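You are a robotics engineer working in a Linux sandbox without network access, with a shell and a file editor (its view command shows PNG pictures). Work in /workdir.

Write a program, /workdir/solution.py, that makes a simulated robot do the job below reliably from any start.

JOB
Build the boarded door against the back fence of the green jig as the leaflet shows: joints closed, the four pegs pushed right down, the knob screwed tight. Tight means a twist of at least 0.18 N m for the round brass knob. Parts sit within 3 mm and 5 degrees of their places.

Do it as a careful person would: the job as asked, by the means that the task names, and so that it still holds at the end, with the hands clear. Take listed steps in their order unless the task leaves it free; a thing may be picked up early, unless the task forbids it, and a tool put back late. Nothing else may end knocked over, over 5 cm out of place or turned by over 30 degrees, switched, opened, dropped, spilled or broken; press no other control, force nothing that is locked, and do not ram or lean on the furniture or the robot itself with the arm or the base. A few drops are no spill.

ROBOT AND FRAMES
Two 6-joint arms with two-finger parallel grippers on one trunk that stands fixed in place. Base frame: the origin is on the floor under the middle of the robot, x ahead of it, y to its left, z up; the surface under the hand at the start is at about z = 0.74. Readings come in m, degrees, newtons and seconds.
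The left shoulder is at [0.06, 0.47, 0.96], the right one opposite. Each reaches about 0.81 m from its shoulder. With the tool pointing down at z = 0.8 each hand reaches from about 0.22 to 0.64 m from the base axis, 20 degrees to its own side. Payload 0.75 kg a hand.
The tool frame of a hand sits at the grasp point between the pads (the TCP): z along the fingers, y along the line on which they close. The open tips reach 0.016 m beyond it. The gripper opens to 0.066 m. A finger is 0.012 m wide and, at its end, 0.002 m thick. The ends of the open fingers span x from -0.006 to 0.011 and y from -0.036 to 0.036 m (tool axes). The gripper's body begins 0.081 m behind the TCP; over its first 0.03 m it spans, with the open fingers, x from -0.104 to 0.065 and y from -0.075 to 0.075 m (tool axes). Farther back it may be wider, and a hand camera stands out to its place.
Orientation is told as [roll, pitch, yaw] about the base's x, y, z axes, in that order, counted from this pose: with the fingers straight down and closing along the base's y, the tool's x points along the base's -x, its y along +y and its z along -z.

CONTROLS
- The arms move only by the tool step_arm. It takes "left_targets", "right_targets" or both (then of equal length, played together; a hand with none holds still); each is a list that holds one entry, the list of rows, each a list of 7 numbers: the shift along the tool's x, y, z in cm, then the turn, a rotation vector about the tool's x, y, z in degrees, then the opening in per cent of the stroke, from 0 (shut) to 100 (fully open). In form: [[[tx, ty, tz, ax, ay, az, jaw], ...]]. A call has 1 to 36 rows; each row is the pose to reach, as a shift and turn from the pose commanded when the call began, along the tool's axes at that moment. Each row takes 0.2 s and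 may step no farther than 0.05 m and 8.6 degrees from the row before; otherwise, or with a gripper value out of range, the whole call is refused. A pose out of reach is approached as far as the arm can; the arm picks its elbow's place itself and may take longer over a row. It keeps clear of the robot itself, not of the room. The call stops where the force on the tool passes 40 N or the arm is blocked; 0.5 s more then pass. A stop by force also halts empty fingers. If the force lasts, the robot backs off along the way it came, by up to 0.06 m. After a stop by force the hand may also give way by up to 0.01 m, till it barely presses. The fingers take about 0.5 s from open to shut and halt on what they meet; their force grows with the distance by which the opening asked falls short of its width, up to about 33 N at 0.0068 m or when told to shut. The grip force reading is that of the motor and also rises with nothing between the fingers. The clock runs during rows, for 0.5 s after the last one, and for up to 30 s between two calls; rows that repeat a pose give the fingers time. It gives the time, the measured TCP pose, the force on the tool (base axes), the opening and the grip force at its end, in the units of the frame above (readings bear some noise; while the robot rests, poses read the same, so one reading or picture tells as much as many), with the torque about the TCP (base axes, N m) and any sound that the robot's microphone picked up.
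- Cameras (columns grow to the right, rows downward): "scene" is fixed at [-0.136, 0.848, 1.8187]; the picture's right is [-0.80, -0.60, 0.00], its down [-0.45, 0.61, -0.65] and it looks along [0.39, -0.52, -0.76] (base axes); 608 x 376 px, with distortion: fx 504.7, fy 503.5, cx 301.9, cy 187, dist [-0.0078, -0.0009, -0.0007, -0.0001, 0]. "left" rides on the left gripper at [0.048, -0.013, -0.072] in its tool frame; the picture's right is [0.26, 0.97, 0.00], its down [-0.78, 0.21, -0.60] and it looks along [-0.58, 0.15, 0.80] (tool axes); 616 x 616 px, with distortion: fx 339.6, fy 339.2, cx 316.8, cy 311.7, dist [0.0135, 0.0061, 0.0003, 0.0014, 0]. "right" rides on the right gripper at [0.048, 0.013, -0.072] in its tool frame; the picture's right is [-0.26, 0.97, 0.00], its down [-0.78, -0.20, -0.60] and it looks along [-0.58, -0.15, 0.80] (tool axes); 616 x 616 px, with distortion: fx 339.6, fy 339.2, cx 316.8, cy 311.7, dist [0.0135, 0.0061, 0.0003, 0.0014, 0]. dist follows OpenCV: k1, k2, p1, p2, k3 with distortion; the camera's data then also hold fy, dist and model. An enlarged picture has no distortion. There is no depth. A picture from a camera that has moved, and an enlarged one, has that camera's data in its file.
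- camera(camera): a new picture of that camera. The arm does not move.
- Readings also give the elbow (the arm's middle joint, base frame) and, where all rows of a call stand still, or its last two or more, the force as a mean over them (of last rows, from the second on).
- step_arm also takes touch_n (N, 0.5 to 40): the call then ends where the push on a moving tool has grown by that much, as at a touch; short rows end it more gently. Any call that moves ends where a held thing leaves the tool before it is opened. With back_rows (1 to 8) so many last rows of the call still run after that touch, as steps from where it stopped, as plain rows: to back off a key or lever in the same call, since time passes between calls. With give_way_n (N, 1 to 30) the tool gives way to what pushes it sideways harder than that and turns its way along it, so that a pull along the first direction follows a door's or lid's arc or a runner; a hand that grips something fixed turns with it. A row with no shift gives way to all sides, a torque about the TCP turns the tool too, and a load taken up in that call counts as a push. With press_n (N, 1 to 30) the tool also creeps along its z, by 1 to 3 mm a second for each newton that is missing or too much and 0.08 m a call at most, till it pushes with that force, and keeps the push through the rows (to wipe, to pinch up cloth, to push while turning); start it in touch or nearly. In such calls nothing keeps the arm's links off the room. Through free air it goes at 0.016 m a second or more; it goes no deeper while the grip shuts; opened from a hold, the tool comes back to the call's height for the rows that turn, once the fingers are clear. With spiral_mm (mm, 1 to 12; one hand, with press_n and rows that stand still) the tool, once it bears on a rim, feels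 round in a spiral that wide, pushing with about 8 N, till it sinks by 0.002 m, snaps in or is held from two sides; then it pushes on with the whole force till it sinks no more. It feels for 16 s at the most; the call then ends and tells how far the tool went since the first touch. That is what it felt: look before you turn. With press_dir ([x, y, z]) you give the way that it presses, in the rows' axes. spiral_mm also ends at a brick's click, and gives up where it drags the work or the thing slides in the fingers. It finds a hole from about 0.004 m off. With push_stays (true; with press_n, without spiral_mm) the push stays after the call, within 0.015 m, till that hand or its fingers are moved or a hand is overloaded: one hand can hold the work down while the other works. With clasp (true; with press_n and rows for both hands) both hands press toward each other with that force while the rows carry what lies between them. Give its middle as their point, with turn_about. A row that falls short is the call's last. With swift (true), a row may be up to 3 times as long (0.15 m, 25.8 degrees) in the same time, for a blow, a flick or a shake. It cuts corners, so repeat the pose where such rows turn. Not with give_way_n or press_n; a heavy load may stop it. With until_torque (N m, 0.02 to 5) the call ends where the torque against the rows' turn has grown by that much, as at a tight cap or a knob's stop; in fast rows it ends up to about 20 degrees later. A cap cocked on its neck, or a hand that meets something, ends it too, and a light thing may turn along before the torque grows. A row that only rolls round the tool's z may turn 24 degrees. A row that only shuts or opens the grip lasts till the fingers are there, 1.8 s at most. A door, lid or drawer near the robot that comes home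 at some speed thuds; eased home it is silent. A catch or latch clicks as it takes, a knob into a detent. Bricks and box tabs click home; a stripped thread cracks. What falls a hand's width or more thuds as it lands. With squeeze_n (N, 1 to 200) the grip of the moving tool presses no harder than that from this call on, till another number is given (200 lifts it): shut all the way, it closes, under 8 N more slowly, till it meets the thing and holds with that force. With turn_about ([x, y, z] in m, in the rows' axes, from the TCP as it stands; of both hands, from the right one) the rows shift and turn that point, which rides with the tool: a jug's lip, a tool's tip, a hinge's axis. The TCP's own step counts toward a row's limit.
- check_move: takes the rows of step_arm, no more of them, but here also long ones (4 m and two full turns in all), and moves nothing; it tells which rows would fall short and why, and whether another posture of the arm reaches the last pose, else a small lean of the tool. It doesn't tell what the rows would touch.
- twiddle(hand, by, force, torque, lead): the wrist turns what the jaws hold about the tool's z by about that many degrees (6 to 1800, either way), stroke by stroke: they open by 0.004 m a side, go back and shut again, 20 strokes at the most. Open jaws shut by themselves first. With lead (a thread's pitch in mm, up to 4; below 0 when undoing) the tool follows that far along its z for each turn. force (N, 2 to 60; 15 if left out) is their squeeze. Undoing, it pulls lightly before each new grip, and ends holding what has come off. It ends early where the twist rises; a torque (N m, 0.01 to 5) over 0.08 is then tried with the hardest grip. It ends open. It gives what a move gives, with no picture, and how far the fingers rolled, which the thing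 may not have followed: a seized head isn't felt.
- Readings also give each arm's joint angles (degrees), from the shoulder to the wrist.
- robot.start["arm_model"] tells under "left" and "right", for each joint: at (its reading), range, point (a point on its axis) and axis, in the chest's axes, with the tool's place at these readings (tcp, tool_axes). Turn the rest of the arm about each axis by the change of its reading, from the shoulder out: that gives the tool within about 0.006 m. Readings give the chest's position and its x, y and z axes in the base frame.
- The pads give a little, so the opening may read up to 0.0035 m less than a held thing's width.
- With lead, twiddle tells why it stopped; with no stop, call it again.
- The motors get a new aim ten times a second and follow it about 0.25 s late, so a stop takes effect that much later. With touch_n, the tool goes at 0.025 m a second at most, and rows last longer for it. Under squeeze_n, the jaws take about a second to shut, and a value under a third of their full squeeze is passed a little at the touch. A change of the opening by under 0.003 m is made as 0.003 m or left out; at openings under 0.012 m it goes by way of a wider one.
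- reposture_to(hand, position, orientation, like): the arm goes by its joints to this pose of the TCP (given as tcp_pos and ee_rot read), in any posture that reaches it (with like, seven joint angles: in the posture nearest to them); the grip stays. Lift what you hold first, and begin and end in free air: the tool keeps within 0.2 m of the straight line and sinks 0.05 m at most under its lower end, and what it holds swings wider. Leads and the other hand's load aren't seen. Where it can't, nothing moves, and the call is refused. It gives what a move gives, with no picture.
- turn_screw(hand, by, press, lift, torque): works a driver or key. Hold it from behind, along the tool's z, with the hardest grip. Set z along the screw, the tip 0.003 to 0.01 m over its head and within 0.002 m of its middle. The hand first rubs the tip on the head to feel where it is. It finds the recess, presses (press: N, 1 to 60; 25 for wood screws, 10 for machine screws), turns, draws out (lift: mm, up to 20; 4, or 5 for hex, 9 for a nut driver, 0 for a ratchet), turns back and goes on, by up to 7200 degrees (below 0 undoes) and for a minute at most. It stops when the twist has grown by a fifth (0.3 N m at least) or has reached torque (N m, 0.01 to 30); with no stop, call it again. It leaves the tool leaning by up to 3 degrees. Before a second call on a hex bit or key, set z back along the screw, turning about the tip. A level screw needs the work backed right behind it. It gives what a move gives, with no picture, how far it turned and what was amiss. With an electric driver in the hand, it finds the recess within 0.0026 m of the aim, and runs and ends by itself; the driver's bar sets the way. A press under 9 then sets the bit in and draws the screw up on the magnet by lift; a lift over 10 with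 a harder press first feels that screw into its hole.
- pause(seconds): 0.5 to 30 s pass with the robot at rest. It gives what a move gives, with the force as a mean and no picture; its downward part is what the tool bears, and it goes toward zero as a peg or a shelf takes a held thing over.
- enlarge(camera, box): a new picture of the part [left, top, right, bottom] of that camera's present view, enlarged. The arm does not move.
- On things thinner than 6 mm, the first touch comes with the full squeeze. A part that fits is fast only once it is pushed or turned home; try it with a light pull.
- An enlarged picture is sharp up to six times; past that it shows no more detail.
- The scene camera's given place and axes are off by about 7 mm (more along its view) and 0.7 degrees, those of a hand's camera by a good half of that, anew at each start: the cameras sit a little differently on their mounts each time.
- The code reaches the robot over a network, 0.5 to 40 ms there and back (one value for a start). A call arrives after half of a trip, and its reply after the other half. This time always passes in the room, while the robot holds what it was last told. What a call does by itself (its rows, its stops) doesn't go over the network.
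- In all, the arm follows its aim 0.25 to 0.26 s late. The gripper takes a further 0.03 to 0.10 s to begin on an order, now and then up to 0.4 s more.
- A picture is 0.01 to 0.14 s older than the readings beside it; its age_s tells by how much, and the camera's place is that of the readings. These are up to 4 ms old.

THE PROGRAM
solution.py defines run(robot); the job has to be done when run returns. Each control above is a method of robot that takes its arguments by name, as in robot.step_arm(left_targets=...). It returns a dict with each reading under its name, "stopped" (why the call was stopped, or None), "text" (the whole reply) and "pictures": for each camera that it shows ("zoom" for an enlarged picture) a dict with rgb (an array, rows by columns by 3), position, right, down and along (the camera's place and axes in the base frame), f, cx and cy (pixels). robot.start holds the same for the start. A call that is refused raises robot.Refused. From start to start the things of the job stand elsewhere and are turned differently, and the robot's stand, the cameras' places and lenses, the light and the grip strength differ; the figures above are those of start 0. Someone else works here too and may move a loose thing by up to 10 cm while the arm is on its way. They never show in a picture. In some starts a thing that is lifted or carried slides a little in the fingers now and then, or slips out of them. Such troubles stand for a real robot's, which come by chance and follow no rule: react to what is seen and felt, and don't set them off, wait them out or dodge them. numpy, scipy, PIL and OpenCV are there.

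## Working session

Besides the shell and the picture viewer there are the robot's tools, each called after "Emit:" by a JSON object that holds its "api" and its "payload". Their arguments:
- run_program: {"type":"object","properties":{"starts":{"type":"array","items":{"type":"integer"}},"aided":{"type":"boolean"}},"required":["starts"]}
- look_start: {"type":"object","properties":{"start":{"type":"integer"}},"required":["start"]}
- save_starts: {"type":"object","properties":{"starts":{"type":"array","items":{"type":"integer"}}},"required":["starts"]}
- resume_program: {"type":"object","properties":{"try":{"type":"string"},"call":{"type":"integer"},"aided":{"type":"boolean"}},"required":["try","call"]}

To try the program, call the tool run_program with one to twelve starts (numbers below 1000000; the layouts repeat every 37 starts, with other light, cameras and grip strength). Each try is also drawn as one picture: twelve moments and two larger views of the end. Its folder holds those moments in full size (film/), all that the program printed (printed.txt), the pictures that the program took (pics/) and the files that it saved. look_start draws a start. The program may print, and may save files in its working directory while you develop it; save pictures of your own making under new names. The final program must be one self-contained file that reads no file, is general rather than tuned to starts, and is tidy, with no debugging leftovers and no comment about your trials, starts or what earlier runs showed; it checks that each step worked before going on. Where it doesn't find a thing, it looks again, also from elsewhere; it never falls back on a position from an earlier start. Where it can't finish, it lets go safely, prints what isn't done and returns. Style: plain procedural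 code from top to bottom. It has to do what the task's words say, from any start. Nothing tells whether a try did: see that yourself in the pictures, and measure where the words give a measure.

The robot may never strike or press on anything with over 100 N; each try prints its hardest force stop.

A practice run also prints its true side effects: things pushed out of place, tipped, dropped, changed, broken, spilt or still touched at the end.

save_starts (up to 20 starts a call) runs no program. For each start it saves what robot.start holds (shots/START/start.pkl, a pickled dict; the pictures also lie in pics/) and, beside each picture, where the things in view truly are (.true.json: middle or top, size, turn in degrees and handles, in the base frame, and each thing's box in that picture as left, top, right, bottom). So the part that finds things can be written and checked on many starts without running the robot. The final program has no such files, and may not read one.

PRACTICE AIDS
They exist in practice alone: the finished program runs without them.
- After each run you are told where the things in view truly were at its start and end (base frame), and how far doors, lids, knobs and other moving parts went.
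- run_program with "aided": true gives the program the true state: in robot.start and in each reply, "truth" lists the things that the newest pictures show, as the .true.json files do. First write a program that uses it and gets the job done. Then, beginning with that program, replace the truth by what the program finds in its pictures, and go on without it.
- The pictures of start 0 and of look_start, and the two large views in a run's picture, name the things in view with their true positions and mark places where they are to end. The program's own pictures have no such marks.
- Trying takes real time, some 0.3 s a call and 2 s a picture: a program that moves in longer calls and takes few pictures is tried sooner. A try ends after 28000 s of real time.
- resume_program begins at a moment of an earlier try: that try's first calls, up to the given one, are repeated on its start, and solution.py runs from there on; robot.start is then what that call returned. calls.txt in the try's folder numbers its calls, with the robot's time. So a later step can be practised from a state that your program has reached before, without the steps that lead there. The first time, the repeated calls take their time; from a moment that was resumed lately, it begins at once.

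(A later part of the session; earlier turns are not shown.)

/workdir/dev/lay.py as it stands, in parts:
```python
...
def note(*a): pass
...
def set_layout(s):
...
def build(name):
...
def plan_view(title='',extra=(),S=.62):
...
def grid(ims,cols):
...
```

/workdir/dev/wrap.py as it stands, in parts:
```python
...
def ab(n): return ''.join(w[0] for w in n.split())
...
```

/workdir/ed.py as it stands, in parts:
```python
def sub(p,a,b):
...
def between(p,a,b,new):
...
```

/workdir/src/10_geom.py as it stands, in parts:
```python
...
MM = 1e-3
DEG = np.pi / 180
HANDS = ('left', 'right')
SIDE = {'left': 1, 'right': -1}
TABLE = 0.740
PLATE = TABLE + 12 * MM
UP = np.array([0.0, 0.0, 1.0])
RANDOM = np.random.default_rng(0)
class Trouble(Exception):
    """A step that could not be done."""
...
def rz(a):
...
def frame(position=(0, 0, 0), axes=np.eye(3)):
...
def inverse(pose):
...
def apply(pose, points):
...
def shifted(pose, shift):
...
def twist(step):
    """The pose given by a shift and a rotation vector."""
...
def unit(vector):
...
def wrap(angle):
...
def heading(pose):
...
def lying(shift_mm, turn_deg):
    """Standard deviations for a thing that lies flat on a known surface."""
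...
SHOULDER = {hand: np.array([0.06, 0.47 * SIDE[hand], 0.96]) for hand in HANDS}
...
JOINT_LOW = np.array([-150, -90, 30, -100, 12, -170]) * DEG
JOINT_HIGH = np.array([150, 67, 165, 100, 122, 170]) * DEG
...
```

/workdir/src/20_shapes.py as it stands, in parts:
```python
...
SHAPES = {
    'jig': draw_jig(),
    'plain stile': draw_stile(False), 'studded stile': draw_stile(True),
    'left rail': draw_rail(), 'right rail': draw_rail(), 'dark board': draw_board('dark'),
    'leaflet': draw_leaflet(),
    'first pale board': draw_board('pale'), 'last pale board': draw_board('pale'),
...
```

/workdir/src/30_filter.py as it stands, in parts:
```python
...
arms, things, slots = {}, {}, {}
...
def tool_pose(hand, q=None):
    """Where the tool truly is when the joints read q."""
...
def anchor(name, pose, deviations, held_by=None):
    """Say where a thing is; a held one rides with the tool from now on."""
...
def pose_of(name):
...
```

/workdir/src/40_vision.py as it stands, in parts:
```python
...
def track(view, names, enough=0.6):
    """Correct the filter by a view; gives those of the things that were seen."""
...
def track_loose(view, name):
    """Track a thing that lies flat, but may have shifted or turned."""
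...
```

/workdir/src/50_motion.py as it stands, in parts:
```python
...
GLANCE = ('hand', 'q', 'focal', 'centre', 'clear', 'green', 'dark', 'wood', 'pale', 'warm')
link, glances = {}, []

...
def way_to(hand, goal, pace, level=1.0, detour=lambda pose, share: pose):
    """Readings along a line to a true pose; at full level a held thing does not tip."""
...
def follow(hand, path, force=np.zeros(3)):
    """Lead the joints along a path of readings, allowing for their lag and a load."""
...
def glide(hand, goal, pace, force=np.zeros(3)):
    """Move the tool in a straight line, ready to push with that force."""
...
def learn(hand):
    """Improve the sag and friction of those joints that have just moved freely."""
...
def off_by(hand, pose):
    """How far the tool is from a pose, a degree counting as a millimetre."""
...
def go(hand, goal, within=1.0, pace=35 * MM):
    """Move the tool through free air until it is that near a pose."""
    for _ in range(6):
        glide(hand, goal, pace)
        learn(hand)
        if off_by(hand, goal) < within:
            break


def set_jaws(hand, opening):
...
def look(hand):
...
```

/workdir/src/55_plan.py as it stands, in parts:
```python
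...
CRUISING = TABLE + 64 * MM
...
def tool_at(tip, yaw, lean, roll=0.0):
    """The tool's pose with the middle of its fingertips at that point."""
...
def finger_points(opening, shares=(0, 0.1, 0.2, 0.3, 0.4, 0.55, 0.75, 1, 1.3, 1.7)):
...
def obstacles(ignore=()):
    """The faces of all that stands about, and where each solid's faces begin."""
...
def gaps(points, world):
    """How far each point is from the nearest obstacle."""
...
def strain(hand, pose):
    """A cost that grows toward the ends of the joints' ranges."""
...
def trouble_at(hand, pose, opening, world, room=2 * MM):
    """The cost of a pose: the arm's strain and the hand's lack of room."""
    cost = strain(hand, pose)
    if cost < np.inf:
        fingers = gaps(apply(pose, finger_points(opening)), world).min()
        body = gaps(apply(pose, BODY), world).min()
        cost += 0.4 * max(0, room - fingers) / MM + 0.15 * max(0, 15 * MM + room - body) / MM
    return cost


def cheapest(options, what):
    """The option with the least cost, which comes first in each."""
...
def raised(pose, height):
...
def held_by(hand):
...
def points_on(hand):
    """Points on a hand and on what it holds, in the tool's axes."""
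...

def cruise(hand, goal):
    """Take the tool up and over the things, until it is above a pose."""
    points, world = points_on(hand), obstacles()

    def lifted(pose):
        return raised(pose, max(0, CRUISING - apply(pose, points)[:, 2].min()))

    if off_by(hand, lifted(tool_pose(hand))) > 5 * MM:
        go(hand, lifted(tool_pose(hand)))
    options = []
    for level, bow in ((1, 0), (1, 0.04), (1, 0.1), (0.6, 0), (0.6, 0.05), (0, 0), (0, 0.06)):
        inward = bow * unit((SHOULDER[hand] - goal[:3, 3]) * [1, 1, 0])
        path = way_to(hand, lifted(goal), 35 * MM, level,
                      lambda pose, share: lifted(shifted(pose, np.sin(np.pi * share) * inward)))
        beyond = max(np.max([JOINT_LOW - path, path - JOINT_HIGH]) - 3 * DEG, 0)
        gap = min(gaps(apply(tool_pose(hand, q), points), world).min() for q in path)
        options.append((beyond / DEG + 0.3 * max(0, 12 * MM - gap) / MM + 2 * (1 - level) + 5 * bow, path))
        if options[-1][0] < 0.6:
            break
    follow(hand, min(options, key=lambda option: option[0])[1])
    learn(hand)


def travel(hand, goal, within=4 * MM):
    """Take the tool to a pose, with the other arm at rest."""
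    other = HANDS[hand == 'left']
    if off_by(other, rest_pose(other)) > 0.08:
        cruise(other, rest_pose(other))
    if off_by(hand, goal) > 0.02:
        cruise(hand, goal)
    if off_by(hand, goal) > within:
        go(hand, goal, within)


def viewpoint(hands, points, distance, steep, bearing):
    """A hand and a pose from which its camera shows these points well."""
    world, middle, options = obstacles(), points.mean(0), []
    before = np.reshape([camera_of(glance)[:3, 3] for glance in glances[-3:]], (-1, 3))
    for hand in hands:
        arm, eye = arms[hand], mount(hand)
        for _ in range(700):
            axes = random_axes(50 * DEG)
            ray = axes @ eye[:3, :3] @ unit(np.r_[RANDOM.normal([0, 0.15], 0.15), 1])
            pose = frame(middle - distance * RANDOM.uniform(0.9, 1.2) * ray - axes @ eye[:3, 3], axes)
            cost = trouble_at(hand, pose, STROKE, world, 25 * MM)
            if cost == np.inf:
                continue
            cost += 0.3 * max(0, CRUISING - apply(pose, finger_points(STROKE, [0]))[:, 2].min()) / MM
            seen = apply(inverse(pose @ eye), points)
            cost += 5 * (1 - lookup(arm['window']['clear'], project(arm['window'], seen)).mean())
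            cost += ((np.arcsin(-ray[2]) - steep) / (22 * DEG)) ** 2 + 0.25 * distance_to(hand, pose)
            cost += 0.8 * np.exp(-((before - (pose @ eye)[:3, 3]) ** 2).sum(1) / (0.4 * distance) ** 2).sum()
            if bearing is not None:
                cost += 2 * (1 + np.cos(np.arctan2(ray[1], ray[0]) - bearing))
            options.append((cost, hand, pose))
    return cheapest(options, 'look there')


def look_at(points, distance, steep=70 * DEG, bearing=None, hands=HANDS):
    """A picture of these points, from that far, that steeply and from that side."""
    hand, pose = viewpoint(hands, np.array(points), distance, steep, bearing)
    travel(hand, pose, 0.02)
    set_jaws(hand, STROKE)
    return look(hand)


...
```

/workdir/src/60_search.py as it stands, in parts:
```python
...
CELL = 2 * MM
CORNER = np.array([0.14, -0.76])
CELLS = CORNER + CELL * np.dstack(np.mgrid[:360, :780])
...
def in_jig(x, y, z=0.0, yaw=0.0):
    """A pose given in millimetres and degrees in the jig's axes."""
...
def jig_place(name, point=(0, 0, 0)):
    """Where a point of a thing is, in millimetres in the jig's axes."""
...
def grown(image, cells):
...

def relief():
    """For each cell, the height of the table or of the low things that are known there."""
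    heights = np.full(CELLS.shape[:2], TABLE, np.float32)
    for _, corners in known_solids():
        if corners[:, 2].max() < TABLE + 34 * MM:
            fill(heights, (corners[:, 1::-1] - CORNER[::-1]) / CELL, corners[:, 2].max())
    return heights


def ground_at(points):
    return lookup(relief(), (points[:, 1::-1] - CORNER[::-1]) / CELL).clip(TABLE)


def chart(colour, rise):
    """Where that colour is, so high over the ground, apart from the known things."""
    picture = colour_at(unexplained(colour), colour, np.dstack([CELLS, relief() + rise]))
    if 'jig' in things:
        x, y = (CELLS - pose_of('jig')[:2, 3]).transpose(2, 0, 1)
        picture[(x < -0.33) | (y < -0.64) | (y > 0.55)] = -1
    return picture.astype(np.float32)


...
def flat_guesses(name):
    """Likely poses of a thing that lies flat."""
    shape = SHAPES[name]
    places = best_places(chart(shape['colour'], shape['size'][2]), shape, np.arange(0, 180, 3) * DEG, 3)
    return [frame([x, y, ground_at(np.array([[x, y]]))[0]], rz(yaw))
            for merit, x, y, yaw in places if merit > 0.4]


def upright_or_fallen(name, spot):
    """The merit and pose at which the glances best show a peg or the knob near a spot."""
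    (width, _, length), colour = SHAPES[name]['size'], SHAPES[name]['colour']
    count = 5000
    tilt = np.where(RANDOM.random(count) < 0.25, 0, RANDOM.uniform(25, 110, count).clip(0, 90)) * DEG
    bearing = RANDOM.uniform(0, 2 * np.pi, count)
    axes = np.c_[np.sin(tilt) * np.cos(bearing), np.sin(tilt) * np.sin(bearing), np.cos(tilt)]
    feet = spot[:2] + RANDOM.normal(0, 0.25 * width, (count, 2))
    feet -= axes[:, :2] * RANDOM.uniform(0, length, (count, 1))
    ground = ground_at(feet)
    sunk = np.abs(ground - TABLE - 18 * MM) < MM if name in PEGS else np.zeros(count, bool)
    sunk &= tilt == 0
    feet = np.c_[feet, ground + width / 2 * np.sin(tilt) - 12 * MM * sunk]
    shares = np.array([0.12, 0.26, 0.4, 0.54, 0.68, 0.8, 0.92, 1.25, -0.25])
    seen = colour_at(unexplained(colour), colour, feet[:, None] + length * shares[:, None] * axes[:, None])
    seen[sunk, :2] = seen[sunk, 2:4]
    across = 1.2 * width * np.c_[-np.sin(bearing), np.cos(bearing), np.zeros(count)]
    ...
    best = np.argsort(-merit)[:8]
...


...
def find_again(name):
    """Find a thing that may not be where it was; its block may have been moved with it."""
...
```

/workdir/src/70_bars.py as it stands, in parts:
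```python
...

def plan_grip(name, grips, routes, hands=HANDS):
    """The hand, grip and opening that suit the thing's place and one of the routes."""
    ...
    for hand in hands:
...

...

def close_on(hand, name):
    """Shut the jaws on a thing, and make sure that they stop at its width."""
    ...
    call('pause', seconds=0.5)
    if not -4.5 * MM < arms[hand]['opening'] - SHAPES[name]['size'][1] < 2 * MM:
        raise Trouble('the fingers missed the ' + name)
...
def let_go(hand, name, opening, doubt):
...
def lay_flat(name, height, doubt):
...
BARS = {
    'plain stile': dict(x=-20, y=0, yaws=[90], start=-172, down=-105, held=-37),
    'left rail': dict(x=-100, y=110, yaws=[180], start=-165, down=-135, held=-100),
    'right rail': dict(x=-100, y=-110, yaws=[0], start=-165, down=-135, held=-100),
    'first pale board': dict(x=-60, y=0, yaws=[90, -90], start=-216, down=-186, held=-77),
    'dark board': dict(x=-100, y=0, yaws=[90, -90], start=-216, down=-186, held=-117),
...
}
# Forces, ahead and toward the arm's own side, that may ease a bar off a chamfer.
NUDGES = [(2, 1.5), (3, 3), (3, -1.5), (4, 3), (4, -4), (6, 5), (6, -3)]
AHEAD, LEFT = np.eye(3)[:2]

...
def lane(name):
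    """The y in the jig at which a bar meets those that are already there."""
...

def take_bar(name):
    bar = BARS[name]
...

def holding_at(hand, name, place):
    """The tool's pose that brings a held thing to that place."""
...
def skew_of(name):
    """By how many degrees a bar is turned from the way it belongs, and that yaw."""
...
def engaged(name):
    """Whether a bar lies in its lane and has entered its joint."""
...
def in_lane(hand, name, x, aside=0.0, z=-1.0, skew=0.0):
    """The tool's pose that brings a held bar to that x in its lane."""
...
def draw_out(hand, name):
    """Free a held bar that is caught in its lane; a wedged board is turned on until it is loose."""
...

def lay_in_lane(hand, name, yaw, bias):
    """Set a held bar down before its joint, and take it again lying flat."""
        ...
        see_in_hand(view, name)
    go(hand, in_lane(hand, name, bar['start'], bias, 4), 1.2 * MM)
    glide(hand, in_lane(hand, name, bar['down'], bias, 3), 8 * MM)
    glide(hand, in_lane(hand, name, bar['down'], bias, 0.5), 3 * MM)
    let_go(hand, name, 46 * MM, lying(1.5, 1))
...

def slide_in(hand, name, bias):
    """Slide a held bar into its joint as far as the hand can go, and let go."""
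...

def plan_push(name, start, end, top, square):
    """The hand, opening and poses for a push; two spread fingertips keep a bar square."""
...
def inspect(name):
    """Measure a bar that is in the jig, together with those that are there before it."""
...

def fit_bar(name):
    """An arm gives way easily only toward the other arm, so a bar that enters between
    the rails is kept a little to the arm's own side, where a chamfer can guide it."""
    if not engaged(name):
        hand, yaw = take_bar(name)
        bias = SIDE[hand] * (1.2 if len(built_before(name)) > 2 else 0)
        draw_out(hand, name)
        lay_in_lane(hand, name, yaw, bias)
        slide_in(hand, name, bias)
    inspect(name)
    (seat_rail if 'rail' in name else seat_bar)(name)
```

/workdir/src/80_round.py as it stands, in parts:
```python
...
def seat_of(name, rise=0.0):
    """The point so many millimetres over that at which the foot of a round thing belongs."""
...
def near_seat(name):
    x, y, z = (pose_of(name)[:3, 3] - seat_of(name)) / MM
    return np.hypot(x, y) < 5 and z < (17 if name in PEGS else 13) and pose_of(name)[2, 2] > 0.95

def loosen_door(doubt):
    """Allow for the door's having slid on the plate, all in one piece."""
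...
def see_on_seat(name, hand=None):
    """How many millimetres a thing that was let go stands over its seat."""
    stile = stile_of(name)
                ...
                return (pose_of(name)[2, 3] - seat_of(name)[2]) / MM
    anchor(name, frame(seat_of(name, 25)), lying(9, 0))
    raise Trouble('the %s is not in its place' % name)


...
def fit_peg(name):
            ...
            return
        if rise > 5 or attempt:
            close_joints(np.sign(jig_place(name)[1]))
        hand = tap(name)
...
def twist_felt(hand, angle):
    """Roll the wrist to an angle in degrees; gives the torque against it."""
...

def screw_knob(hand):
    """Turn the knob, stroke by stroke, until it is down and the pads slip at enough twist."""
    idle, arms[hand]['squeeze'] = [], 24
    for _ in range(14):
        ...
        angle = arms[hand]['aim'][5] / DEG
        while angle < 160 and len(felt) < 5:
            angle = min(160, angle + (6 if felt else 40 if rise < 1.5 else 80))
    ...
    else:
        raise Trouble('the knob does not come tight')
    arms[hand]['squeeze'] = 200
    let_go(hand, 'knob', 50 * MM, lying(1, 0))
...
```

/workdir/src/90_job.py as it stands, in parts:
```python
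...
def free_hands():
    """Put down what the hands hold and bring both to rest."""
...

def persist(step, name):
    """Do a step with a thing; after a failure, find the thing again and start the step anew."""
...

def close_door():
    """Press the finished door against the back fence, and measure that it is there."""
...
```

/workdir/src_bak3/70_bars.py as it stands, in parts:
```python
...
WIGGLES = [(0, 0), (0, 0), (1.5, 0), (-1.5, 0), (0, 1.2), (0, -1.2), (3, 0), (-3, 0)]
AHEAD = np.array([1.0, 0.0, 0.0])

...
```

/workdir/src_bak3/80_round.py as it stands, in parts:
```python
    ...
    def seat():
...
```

View /tmp/s.png

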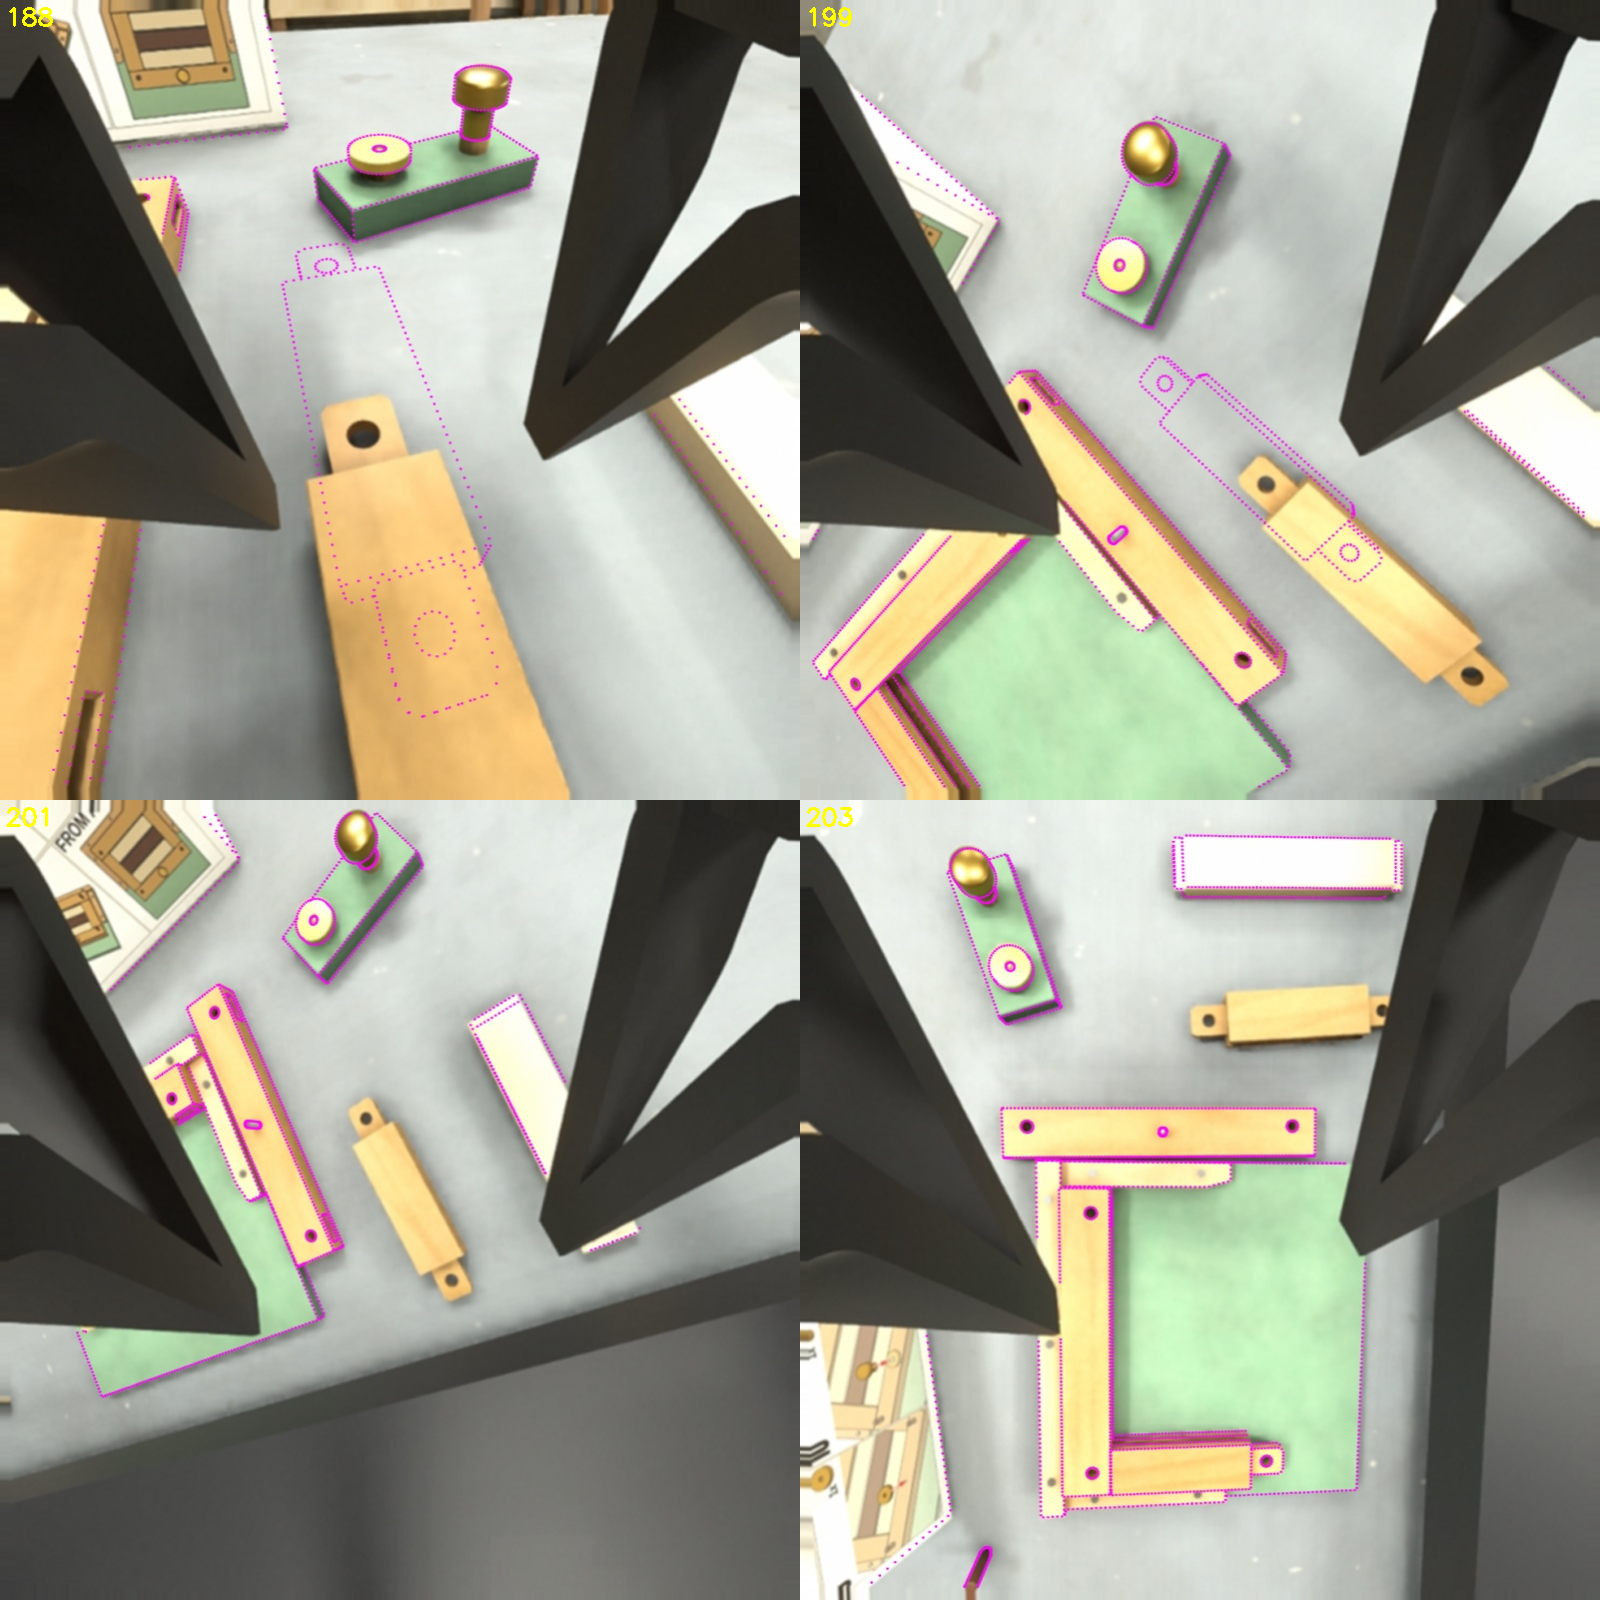

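```bash
cd /workdir && cp -r src src_bak4 && python3 - <<'E'
from ed import *
# ---- motion: blocked detection
sub('src/50_motion.py',"link, glances = {}, []","link, glances, bumps = {}, [], []")
sub('src/50_motion.py','''        glide(hand, goal, pace)
        learn(hand)
        if off_by''','''        glide(hand, goal, pace)
        if off_by(hand, goal) > 8 * MM and np.linalg.norm(arms[hand]['force']) > 18:
            bumps.append(tool_pose(hand)[:2, 3])
            raise Trouble('something is in the way of the %s hand' % hand)
        learn(hand)
        if off_by''')
# ---- planning
sub('src/55_plan.py','''    """The cost of a pose: the arm's strain and the hand's lack of room."""
    cost = strain(hand, pose)
''','''    """The cost of a pose: the arm's strain, the hand's lack of room, and earlier bumps there."""
    cost = strain(hand, pose) + 2 * sum(np.linalg.norm(pose[:2, 3] - bump) < 12 * MM for bump in bumps)
''')
between('src/55_plan.py','def cruise(hand, goal):','def travel(',
'''def cruise(hand, goal):
    """Take the tool over the things until it is above a pose.

    A round load would roll far if it fell, so it is carried slowly, and close over what lies below."""
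    points, world = points_on(hand), obstacles()
    gently = any(name not in BARS for name in held_by(hand))
    tops = relief(1) if gently else np.full(CELLS.shape[:2], CRUISING, np.float32)
    floor = np.max([grown(tops, 12 + 5 * k) + (14 - 10 * k) * MM for k in range(1 + 4 * gently)], 0)

    def lifted(pose, dip=0.0):
        low = apply(pose, points)
        return raised(pose, max(-dip, (height_in(floor, low).clip(max=CRUISING) - low[:, 2]).max()))

    if off_by(hand, lifted(tool_pose(hand))) > 5 * MM:
        go(hand, lifted(tool_pose(hand)))
    options, dip = [], gently * 0.7 * np.linalg.norm((goal - tool_pose(hand))[:2, 3])
    for level, bow in ((1, 0), (1, 0.04), (1, 0.1), (0.6, 0), (0.6, 0.05), (0, 0), (0, 0.06)):
        inward = bow * unit((SHOULDER[hand] - goal[:3, 3]) * [1, 1, 0])
        path = way_to(hand, lifted(goal), (14 if gently else 35) * MM, level, lambda pose, share: lifted(
            shifted(pose, np.sin(np.pi * share) * inward), dip * min(share, 1 - share)))
        beyond = max(np.max([JOINT_LOW - path, path - JOINT_HIGH]) - 3 * DEG, 0)
        gap = min(gaps(apply(tool_pose(hand, q), points), world).min() for q in path)
        options.append((beyond / DEG + 0.3 * max(0, 12 * MM - gap) / MM + 2 * (1 - level) + 5 * bow, path))
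        if options[-1][0] < 0.6:
            break
    follow(hand, min(options, key=lambda option: option[0])[1])
    learn(hand)


''')
sub('src/55_plan.py','''    """A hand and a pose from which its camera shows these points well."""''','''    """Hands and poses, with their costs, from which the camera shows these points."""''')
sub('src/55_plan.py','''    return cheapest(options, 'look there')
''','''    return [option for option in options if option[0] < 20]
''')
sub('src/55_plan.py','def viewpoint(','def viewpoints(')
sub('src/55_plan.py','''    hand, pose = viewpoint(hands, np.array(points), distance, steep, bearing)
''','''    hand, pose = cheapest(viewpoints(hands, np.array(points), distance, steep, bearing)
                          or viewpoints(hands, np.array(points), distance + 0.15, steep, bearing), 'look there')
''')
sub('src/60_search.py','''def relief():
    """For each cell, the height of the table or of the low things that are known there."""''','''def relief(tallest=34 * MM):
    """For each cell, the height of the table or of the known things up to that tall."""''')
sub('src/60_search.py','TABLE + 34 * MM:','TABLE + tallest:')
between('src/60_search.py','def ground_at(points):','def chart(','''def height_in(heights, points):
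    """What a chart of heights gives under these points."""
    rows, columns = ((points[:, :2] - CORNER) / CELL).round().clip(0, np.array(heights.shape) - 1).astype(int).T
    return heights[rows, columns].astype(float)


''')
sub('src/60_search.py','ground_at(np.array([[x, y]]))[0]','height_in(relief(), np.array([[x, y]]))[0]')
sub('src/60_search.py','ground = ground_at(feet)','ground = height_in(relief(), feet)')

# ---- bars
between('src/70_bars.py','def plan_grip(','def close_on(','''OPENINGS = [(0, 58 * MM), (0.2, 53 * MM), (0.6, 49 * MM), (1.2, 46 * MM)]


def plan_grip(name, grips, routes):
    """Costs, hands, grips and openings that suit a bar's place, each with its best route."""
    world, pose, options = obstacles([name]), pose_of(name), []
    for hand in HANDS:
        for cost, grip in grips:
            if strain(hand, pose @ grip) == np.inf:
                continue
            here, opening = min((trouble_at(hand, pose @ grip, opening, world, 3.5 * MM) + extra, opening)
                                for extra, opening in OPENINGS)
            there, route = min((sum(trouble_at(hand, place @ grip, OPENINGS[-1][1], world)
                                    for place in route), i) for i, route in enumerate(routes))
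            roomy = gaps(apply(pose @ grip, finger_points(opening)), world).min() > 1.5 * MM
            options.append((cost + here + there + 3 * (not roomy), hand, grip, opening, route))
    return options


def bar_grips(name):
    """Grips to carry a bar with: near its middle, leaning along it, and either way round."""
    best = 48 * SIDE[name.split()[0]] if 'rail' in name else 0
    return [(((along - best) / 35) ** 2 + (lean / 35) ** 2,
             tool_at(np.array([along, 0, 6.5 + abs(lean) / 20]) * MM, yaw, lean * DEG))
            for along in ([best] if best else range(-45, 46, 15))
            for lean in range(-35, 36, 7) for yaw in (0, np.pi)]


def drag_grips(name):
    """Grips that will do to drag a bar: anywhere along it, shallow, or tilted across it."""
    reach, _, top = SHAPES[name]['solids'][0]['corners'].max(0) / MM - [12, 0, 0]
    return [((along / 150) ** 2 + (lean / 45) ** 2 + extra,
             tool_at(np.array([along, 0, height]) * MM, yaw, lean * DEG, roll * DEG))
            for along in np.linspace(-reach, reach, 9) for lean in range(-36, 37, 12) for yaw in (0, np.pi)
            for extra, roll, height in ((0, 0, 7), (0.5, 0, top - 5.5), (1, -12, 10.5), (1, 12, 10.5))]


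''')
sub('src/70_bars.py',"SHAPES[name]['size'][1] < 2 * MM:","SHAPES[name]['size'][1] < 3 * MM:")
between('src/70_bars.py','# Forces, ahead and','AHEAD, LEFT','')
sub('src/70_bars.py','AHEAD, LEFT = np.eye(3)[:2]','AHEAD = np.array([1.0, 0.0, 0.0])')
between('src/70_bars.py','def take_bar(name):','def holding_at(','''def grip_bar(hand, name, grip, opening):
    """Check from above that a bar is still there, and shut the jaws on it."""
    travel(hand, raised(pose_of(name) @ grip, 45 * MM))
    set_jaws(hand, opening)
    view = look(hand)
    track(view, [other for other in things if other != name])
    if not track_loose(view, name):
        raise Trouble('the %s is not there' % name)
    go(hand, raised(pose_of(name) @ grip, 20 * MM), 1.2 * MM)
    go(hand, pose_of(name) @ grip, 2 * MM, 12 * MM)
    close_on(hand, name)


def plan_drag(hand, name, grip):
    """The tool's poses along a free way over the table, to where a bar has room and is in easy reach."""
    world, tool, options = obstacles([name]), pose_of(name) @ grip, []
    around = (world[0][1:], world[1][1:], world[2][1:] - 1)
    outline = apply(inverse(grip), SHAPES[name]['points'][SHAPES[name]['points'][:, 2] == 0] + 4 * MM * UP)
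    grips = [inverse(grip) @ tool_at(7 * MM * UP, yaw, lean * DEG) for lean in (-28, 0, 28) for yaw in (0, np.pi)]

    def dragged(move):
        return frame(tool[:3, 3] + [*move[:2], 0], rz(move[2]) @ tool[:3, :3])

    for move in RANDOM.normal(size=(2500, 3)) * [0.06, 0.06, 30 * DEG] * RANDOM.uniform(0.1, 1.2, (2500, 1)):
        end = dragged(move)
        x, y, _ = (end @ inverse(grip) - pose_of('jig'))[:3, 3]
        if x < 0.2 and abs(y) < 0.52 and strain(hand, end) < 1.5:
            cost = 0.3 * max(0, 16 - gaps(apply(end, outline), around).min() / MM)
            cost += 3 * min(strain(hand, end @ other) for other in grips)
            options.append((cost + np.linalg.norm(move * [10, 10, 1]), move))
    least = min(gaps(apply(tool, outline), around).min() - 0.5 * MM, 4 * MM)
    for _, move in sorted(options, key=lambda option: option[0]):
        way = [dragged(share * move) for share in np.linspace(0, 1, 25)]
        if all(gaps(apply(pose, outline), around).min() > least and strain(hand, pose) < np.inf for pose in way):
            return way
    raise Trouble('there is no room for the ' + name)


def make_room(name):
    """Drag a bar that lies hard against something, or far off, to a better place."""
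    hand, grip, opening, _ = cheapest(plan_grip(name, drag_grips(name), [[]]), 'reach the ' + name)
    way = plan_drag(hand, name, grip)
    grip_bar(hand, name, grip, opening)
    note('drag', hand, grip[:3, 3] / MM, opening / MM, (way[-1] - way[0])[:3, 3] / MM)
    height = tool_pose(hand)[2, 3] + 1.5 * MM
    glide(hand, frame([*way[-1][:2, 3], height], way[-1][:3, :3]), 6 * MM)
    let_go(hand, name, 56 * MM, lying(3, 3))
    lay_flat(name, TABLE, lying(3, 3))
    go(hand, raised(tool_pose(hand), 35 * MM), pace=12 * MM)
    find_again(name)


def take_bar(name):
    """Grip a bar so that it can be brought into its lane; gives the hand and the yaw for that."""
    bar = BARS[name]
    for drags in range(3):
        routes = [[in_jig(x, lane(name), 0, yaw) for x in (bar['start'], bar['down'] + 19)]
                  for yaw in bar['yaws']]
        options = plan_grip(name, bar_grips(name), routes)
        note('grip', name, min([option[0] for option in options], default=99.0))
        if any(option[0] < 6 for option in options) or pose_of(name)[2, 3] > TABLE + 5 * MM or drags == 2:
            break
        make_room(name)
    hand, grip, opening, route = cheapest(options, 'take the ' + name)
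    grip_bar(hand, name, grip, opening)
    return hand, bar['yaws'][route]


''')
sub('src/70_bars.py','''def lay_in_lane(hand, name, yaw, bias):''','''def lay_in_lane(hand, name, yaw):''')
sub('src/70_bars.py',"bar['start'], bias, 4)","bar['start'], z=4)")
sub('src/70_bars.py',"bar['down'], bias, 3)","bar['down'], z=3)")
sub('src/70_bars.py',"bar['down'], bias, 0.5)","bar['down'], z=0.5)")
between('src/70_bars.py','def slide_in(hand, name, bias):','def plan_push(','''def enter(hand, name):
    """Bring a held bar through the mouth of its joint; says whether it went in.

    A board goes in with one end first, and bears on that rail while the other end follows."""
    down = BARS[name]['down']
    for side, wider in ((1, 0), (-1, 0), (1, 1.3), (-1, 1.3), (1, 2.6)):
        side *= SIDE[hand]
        stages = ([(-3.5, 1.5 + wider, 5), (7, 1.5 + wider, 5), (7.5, -3 - wider, 5), (19, -2.5, 0)]
                  if 'board' in name else [(1, 0.7 + wider, 0), (19, 0.7 + wider, 0)])
        for ahead, aside, skew in stages:
            glide(hand, in_lane(hand, name, down + ahead, side * aside, skew=side * skew), 3 * MM,
                  (ahead > 10) * AHEAD)
            note('enter', side, wider, jig_place(name) - [0, lane(name), 0], skew_of(name)[0], arms[hand]['force'])
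        if jig_place(name)[0] > down + 14:
            return True
        glide(hand, in_lane(hand, name, down), 3 * MM)
    return False


def slide_in(hand, name):
    """Slide a held bar into its joint as far as the hand can go, and let go."""
    bar, moving = BARS[name], enter(hand, name)
    deepest = max([x for x in np.arange(bar['held'], bar['down'], -5)
                   if strain(hand, in_lane(hand, name, x)) < 1.2], default=bar['down'])
    while moving and jig_place(name)[0] < deepest - 2.5:
        x = jig_place(name)[0]
        glide(hand, in_lane(hand, name, min(deepest, x + 32)), 5 * MM, AHEAD)
        note('stroke', jig_place(name) - [0, lane(name), 0], arms[hand]['force'])
        moving = jig_place(name)[0] > x + 0.7 * min(deepest - x, 32)
    if 'rail' in name and engaged(name):
        glide(hand, in_lane(hand, name, jig_place(name)[0] + 2), MM, 10 * AHEAD)
    glide(hand, in_lane(hand, name, jig_place(name)[0], 2 * np.sign(bar['y'])), MM)
    let_go(hand, name, 47 * MM, lying(1.5, 1))
    lay_flat(name, PLATE, lying(2, 1))
    go(hand, raised(tool_pose(hand), 35 * MM))


''')
between('src/70_bars.py','def fit_bar(name):',None,'''def fit_bar(name):
    if not engaged(name):
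        hand, yaw = take_bar(name)
        draw_out(hand, name)
        lay_in_lane(hand, name, yaw)
        slide_in(hand, name)
    inspect(name)
    (seat_rail if 'rail' in name else seat_bar)(name)


''')

# ---- round things
sub('src/80_round.py','np.hypot(x, y) < 5 and','np.hypot(x, y) < 9 and')
sub('src/80_round.py','''    """How many millimetres a thing that was let go stands over its seat."""''','''    """How many millimetres a thing that was let go stands over its seat; infinite if it is not there."""''')
sub('src/80_round.py','''    anchor(name, frame(seat_of(name, 25)), lying(9, 0))
    raise Trouble('the %s is not in its place' % name)
''','''    anchor(name, frame(seat_of(name, 45)), lying(9, 0))
    return np.inf
''')
sub('src/80_round.py','''            return
        if rise > 5 or attempt:''','''            return
        if rise == np.inf:
            break
        if rise > 5 or attempt:''')
between('src/80_round.py','''        while angle < 160 and len(felt) < 5:''','''    else:
        raise Trouble('the knob does not come tight')''','''        while angle < 160 and len(felt) < 7 and not tight(felt):
            angle = min(160, angle + (5 if felt else 16 if rise < 1.6 else 80))
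            twist_now = twist_felt(hand, angle) - np.mean(idle)
            felt = felt + [twist_now] if twist_now > 0.11 else []
            if felt: note('   twist', angle, twist_now * 100, (pose_of('knob')[:3, 3] - seat_of('knob')) / MM)
        note('knob', rise, angle, np.mean(idle) * 100, np.array(felt) * 100, jig_place('studded stile'))
        if tight(felt) and rise < 2:
            break
        if len(felt) == 7:
            arms[hand]['squeeze'] += 5
''')
sub('src/80_round.py','''def screw_knob(hand):
    """Turn the knob, stroke by stroke, until it is down and the pads slip at enough twist."""
    idle, arms[hand]['squeeze'] = [], 24''','''def tight(twists):
    """Whether the last readings are well over the 0.18 N m that is asked for."""
    return len(twists) >= 3 and np.mean(twists[-3:]) > 0.25


def screw_knob(hand):
    """Turn the knob, stroke by stroke, until it is down and tight; the pads slip before the thread strips."""
    idle, arms[hand]['squeeze'] = [], 26''')
between('src/90_job.py','def persist(step, name):','def close_door(','''def locate(name):
    """See where a thing has got to after a failure; a round one may have stayed on its seat."""
    if name not in BARS:
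        loosen_door(lying(4, 1))
        near = name in things and np.linalg.norm(pose_of(name)[:3, 3] - seat_of(name)) < 35 * MM
        if near and see_on_seat(name) < np.inf:
            return
    find_again(name)


def persist(step, name):
    """Do a step with a thing; after a failure, find the thing again and start the step anew."""
    bumps.clear()
    failures = 0
    while failures < 7:
        try:
            if failures:
                free_hands()
            if failures or name not in things:
                locate(name)
            return step(name)
        except Trouble as trouble:
            print('The %s takes another try: %s.' % (name, trouble))
            failures += 1 if name in things else 3
    raise Trouble('the %s could not be fitted' % name)


''')
E
grep -n "ground_at\|viewpoint(\|LEFT\b\|bias" src/*.py
cat > dev/h4.py <<'E'
exec(open('/workdir/dev/lay.py').read())
ims=[]
for s in map(int,sys.argv[1:]):
    set_layout(s); out=[]
    for name,bar in BARS.items():
        for drags in range(3):
            routes = [[in_jig(x, lane(name), 0, yaw) for x in (bar['start'], bar['down'] + 19)] for yaw in bar['yaws']]
            options=plan_grip(name, bar_grips(name), routes); best=min(options,key=lambda o:o[0],default=[99]); w=obstacles([name])
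            f=gaps(apply(pose_of(name)@best[2],finger_points(best[3])),w).min()/MM if options else -99
            out.append('%s %.1f'%(ab(name),best[0])+(' f%.1f o%.0f'%(f,best[3]/MM) if options and f<3.4 else ''))
            if best[0]<6 and f>1.5: break
            t=time.time(); hand,grip,opening,_=cheapest(plan_grip(name,drag_grips(name),[[]]),'x'); way=plan_drag(hand,name,grip)
            out.append('DRAG %s %s z%s o%.0f f%.1f %s %.0fdeg %.0fs'%(hand,grip[:3,3]/MM,grip[:3,2],opening/MM,gaps(apply(pose_of(name)@grip,finger_points(opening)),w).min()/MM,(way[-1]-way[0])[:2,3]/MM,wrap(heading(way[-1])-heading(way[0]))/DEG,time.time()-t))
            ims.append(plan_view(str(s),[(apply(way[-1]@inverse(grip),SHAPES[name]['points']),(255,0,0)),(apply(way[0],finger_points(opening)),(0,0,255))]))
            anchor(name,way[-1]@inverse(grip),lying(1,1))
        build(name)
    print(s,' | '.join(out))
if ims: grid(ims,2)
E
export OMP_NUM_THREADS=1; time python3 dev/h4.py $(seq 0 19)
```

```text
0 ps 0.8 | lr 0.2 | rr 0.7 | fpb 0.3 | db 0.3 | lpb 1.6 | ss 2.6
1 ps 2.3 | lr 0.3 | rr 0.2 | fpb 0.9 | db 0.9 | lpb 0.5 | ss 0.4
2 ps 1.3 | lr 0.2 | rr 0.2 | fpb 0.6 | db 0.6 | lpb 0.4 | ss 0.4
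3 ps 0.3 | lr 0.2 | rr 0.8 | fpb 0.2 | db 0.2 | lpb 1.9 | ss 1.7
4 ps 0.7 | lr 0.2 | rr 0.4 | fpb 0.3 | db 0.3 | lpb 1.1 | ss 1.2
5 ps 0.3 | lr 0.3 | rr 0.7 | fpb 0.2 | db 0.2 | lpb 2.1 | ss 1.7
6 ps 2.2 | lr 0.4 | rr 0.2 | fpb 1.1 | db 1.1 | lpb 0.4 | ss 0.2
7 ps 0.8 | lr 0.2 | rr 0.5 | fpb 0.3 | db 0.3 | lpb 1.6 | ss 1.4
8 ps 0.7 | lr 0.2 | rr 0.2 | fpb 0.4 | db 0.4 | lpb 0.6 | ss 0.6
9 ps 2.5 | lr 0.3 | rr 0.2 | fpb 0.9 | db 0.9 | lpb 0.5 | ss 0.4
10 ps 3.5 | lr 0.3 | rr 0.7 | fpb 0.9 | db 1.0 | lpb 1.6 | ss 1.5
11 ps 0.3 | lr 0.2 | rr 0.2 | fpb 0.3 | db 0.5 | lpb 1.3 | ss 7.6 f-3.5 o53 | DRAG right [85.   0.  30.5] z[ 0.  0. -1.] o58 f2.5 [ -1.14 -12.17] -2deg 3s | ss 1.7
12 ps 2.3 | lr 0.3 | rr 0.2 | fpb 0.9 | db 0.9 | lpb 0.5 | ss 0.4
13 ps 1.3 | lr 0.3 | rr 0.2 | fpb 0.6 | db 0.6 | lpb 0.4 | ss 1.0
14 ps 2.7 | lr 0.3 | rr 0.3 | fpb 0.9 | db 0.9 | lpb 0.5 | ss 0.4
15 ps 1.6 | lr 0.2 | rr 0.3 | fpb 0.5 | db 0.5 | lpb 0.9 | ss 0.8
16 ps 3.7 f2.5 o53 | lr 0.3 | rr 0.5 | fpb 0.9 | db 0.9 | lpb 1.7 | ss 1.3
17 ps 8.1 f-2.6 o53 | DRAG left [114.5   0.   30.5] z[ 0.  0. -1.] o58 f2.5 [0.58 8.4 ] 5deg 2s | ps 2.3 | lr 0.3 | rr 0.3 | fpb 1.0 | db 0.9 | lpb 0.5 | ss 0.4
18 ps 99.0 | DRAG left [-127.71   -2.74   23.4 ] z[ 0.41  0.19 -0.89] o53 f2.8 [-101.02   24.67] 40deg 1s | ps inf | DRAG left [-88.4    0.    23.38] z[ 0.21  0.   -0.98] o58 f6.0 [-33.9   11.52] 3deg 2s | ps inf | DRAG left [-58.9    0.    23.38] z[ 0.21  0.   -0.98] o58 f6.0 [-7.21  2.52] 2deg 2s | lr 6.1 f-2.0 o49 | DRAG left [ 3.5  0.  23. ] z[ 0.  0. -1.] o58 f5.8 [-0.93 10.5 ] 4deg 2s | lr 0.3 | rr 0.3 | fpb 1.0 | db 0.9 | lpb 0.5 | ss 0.4
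19 ps 1.3 | lr 0.3 | rr 0.2 | fpb 0.6 | db 0.7 | lpb 0.4 | ss 0.3
real	0m55.000s
user	0m53.577s
sys	0m0.389s
```

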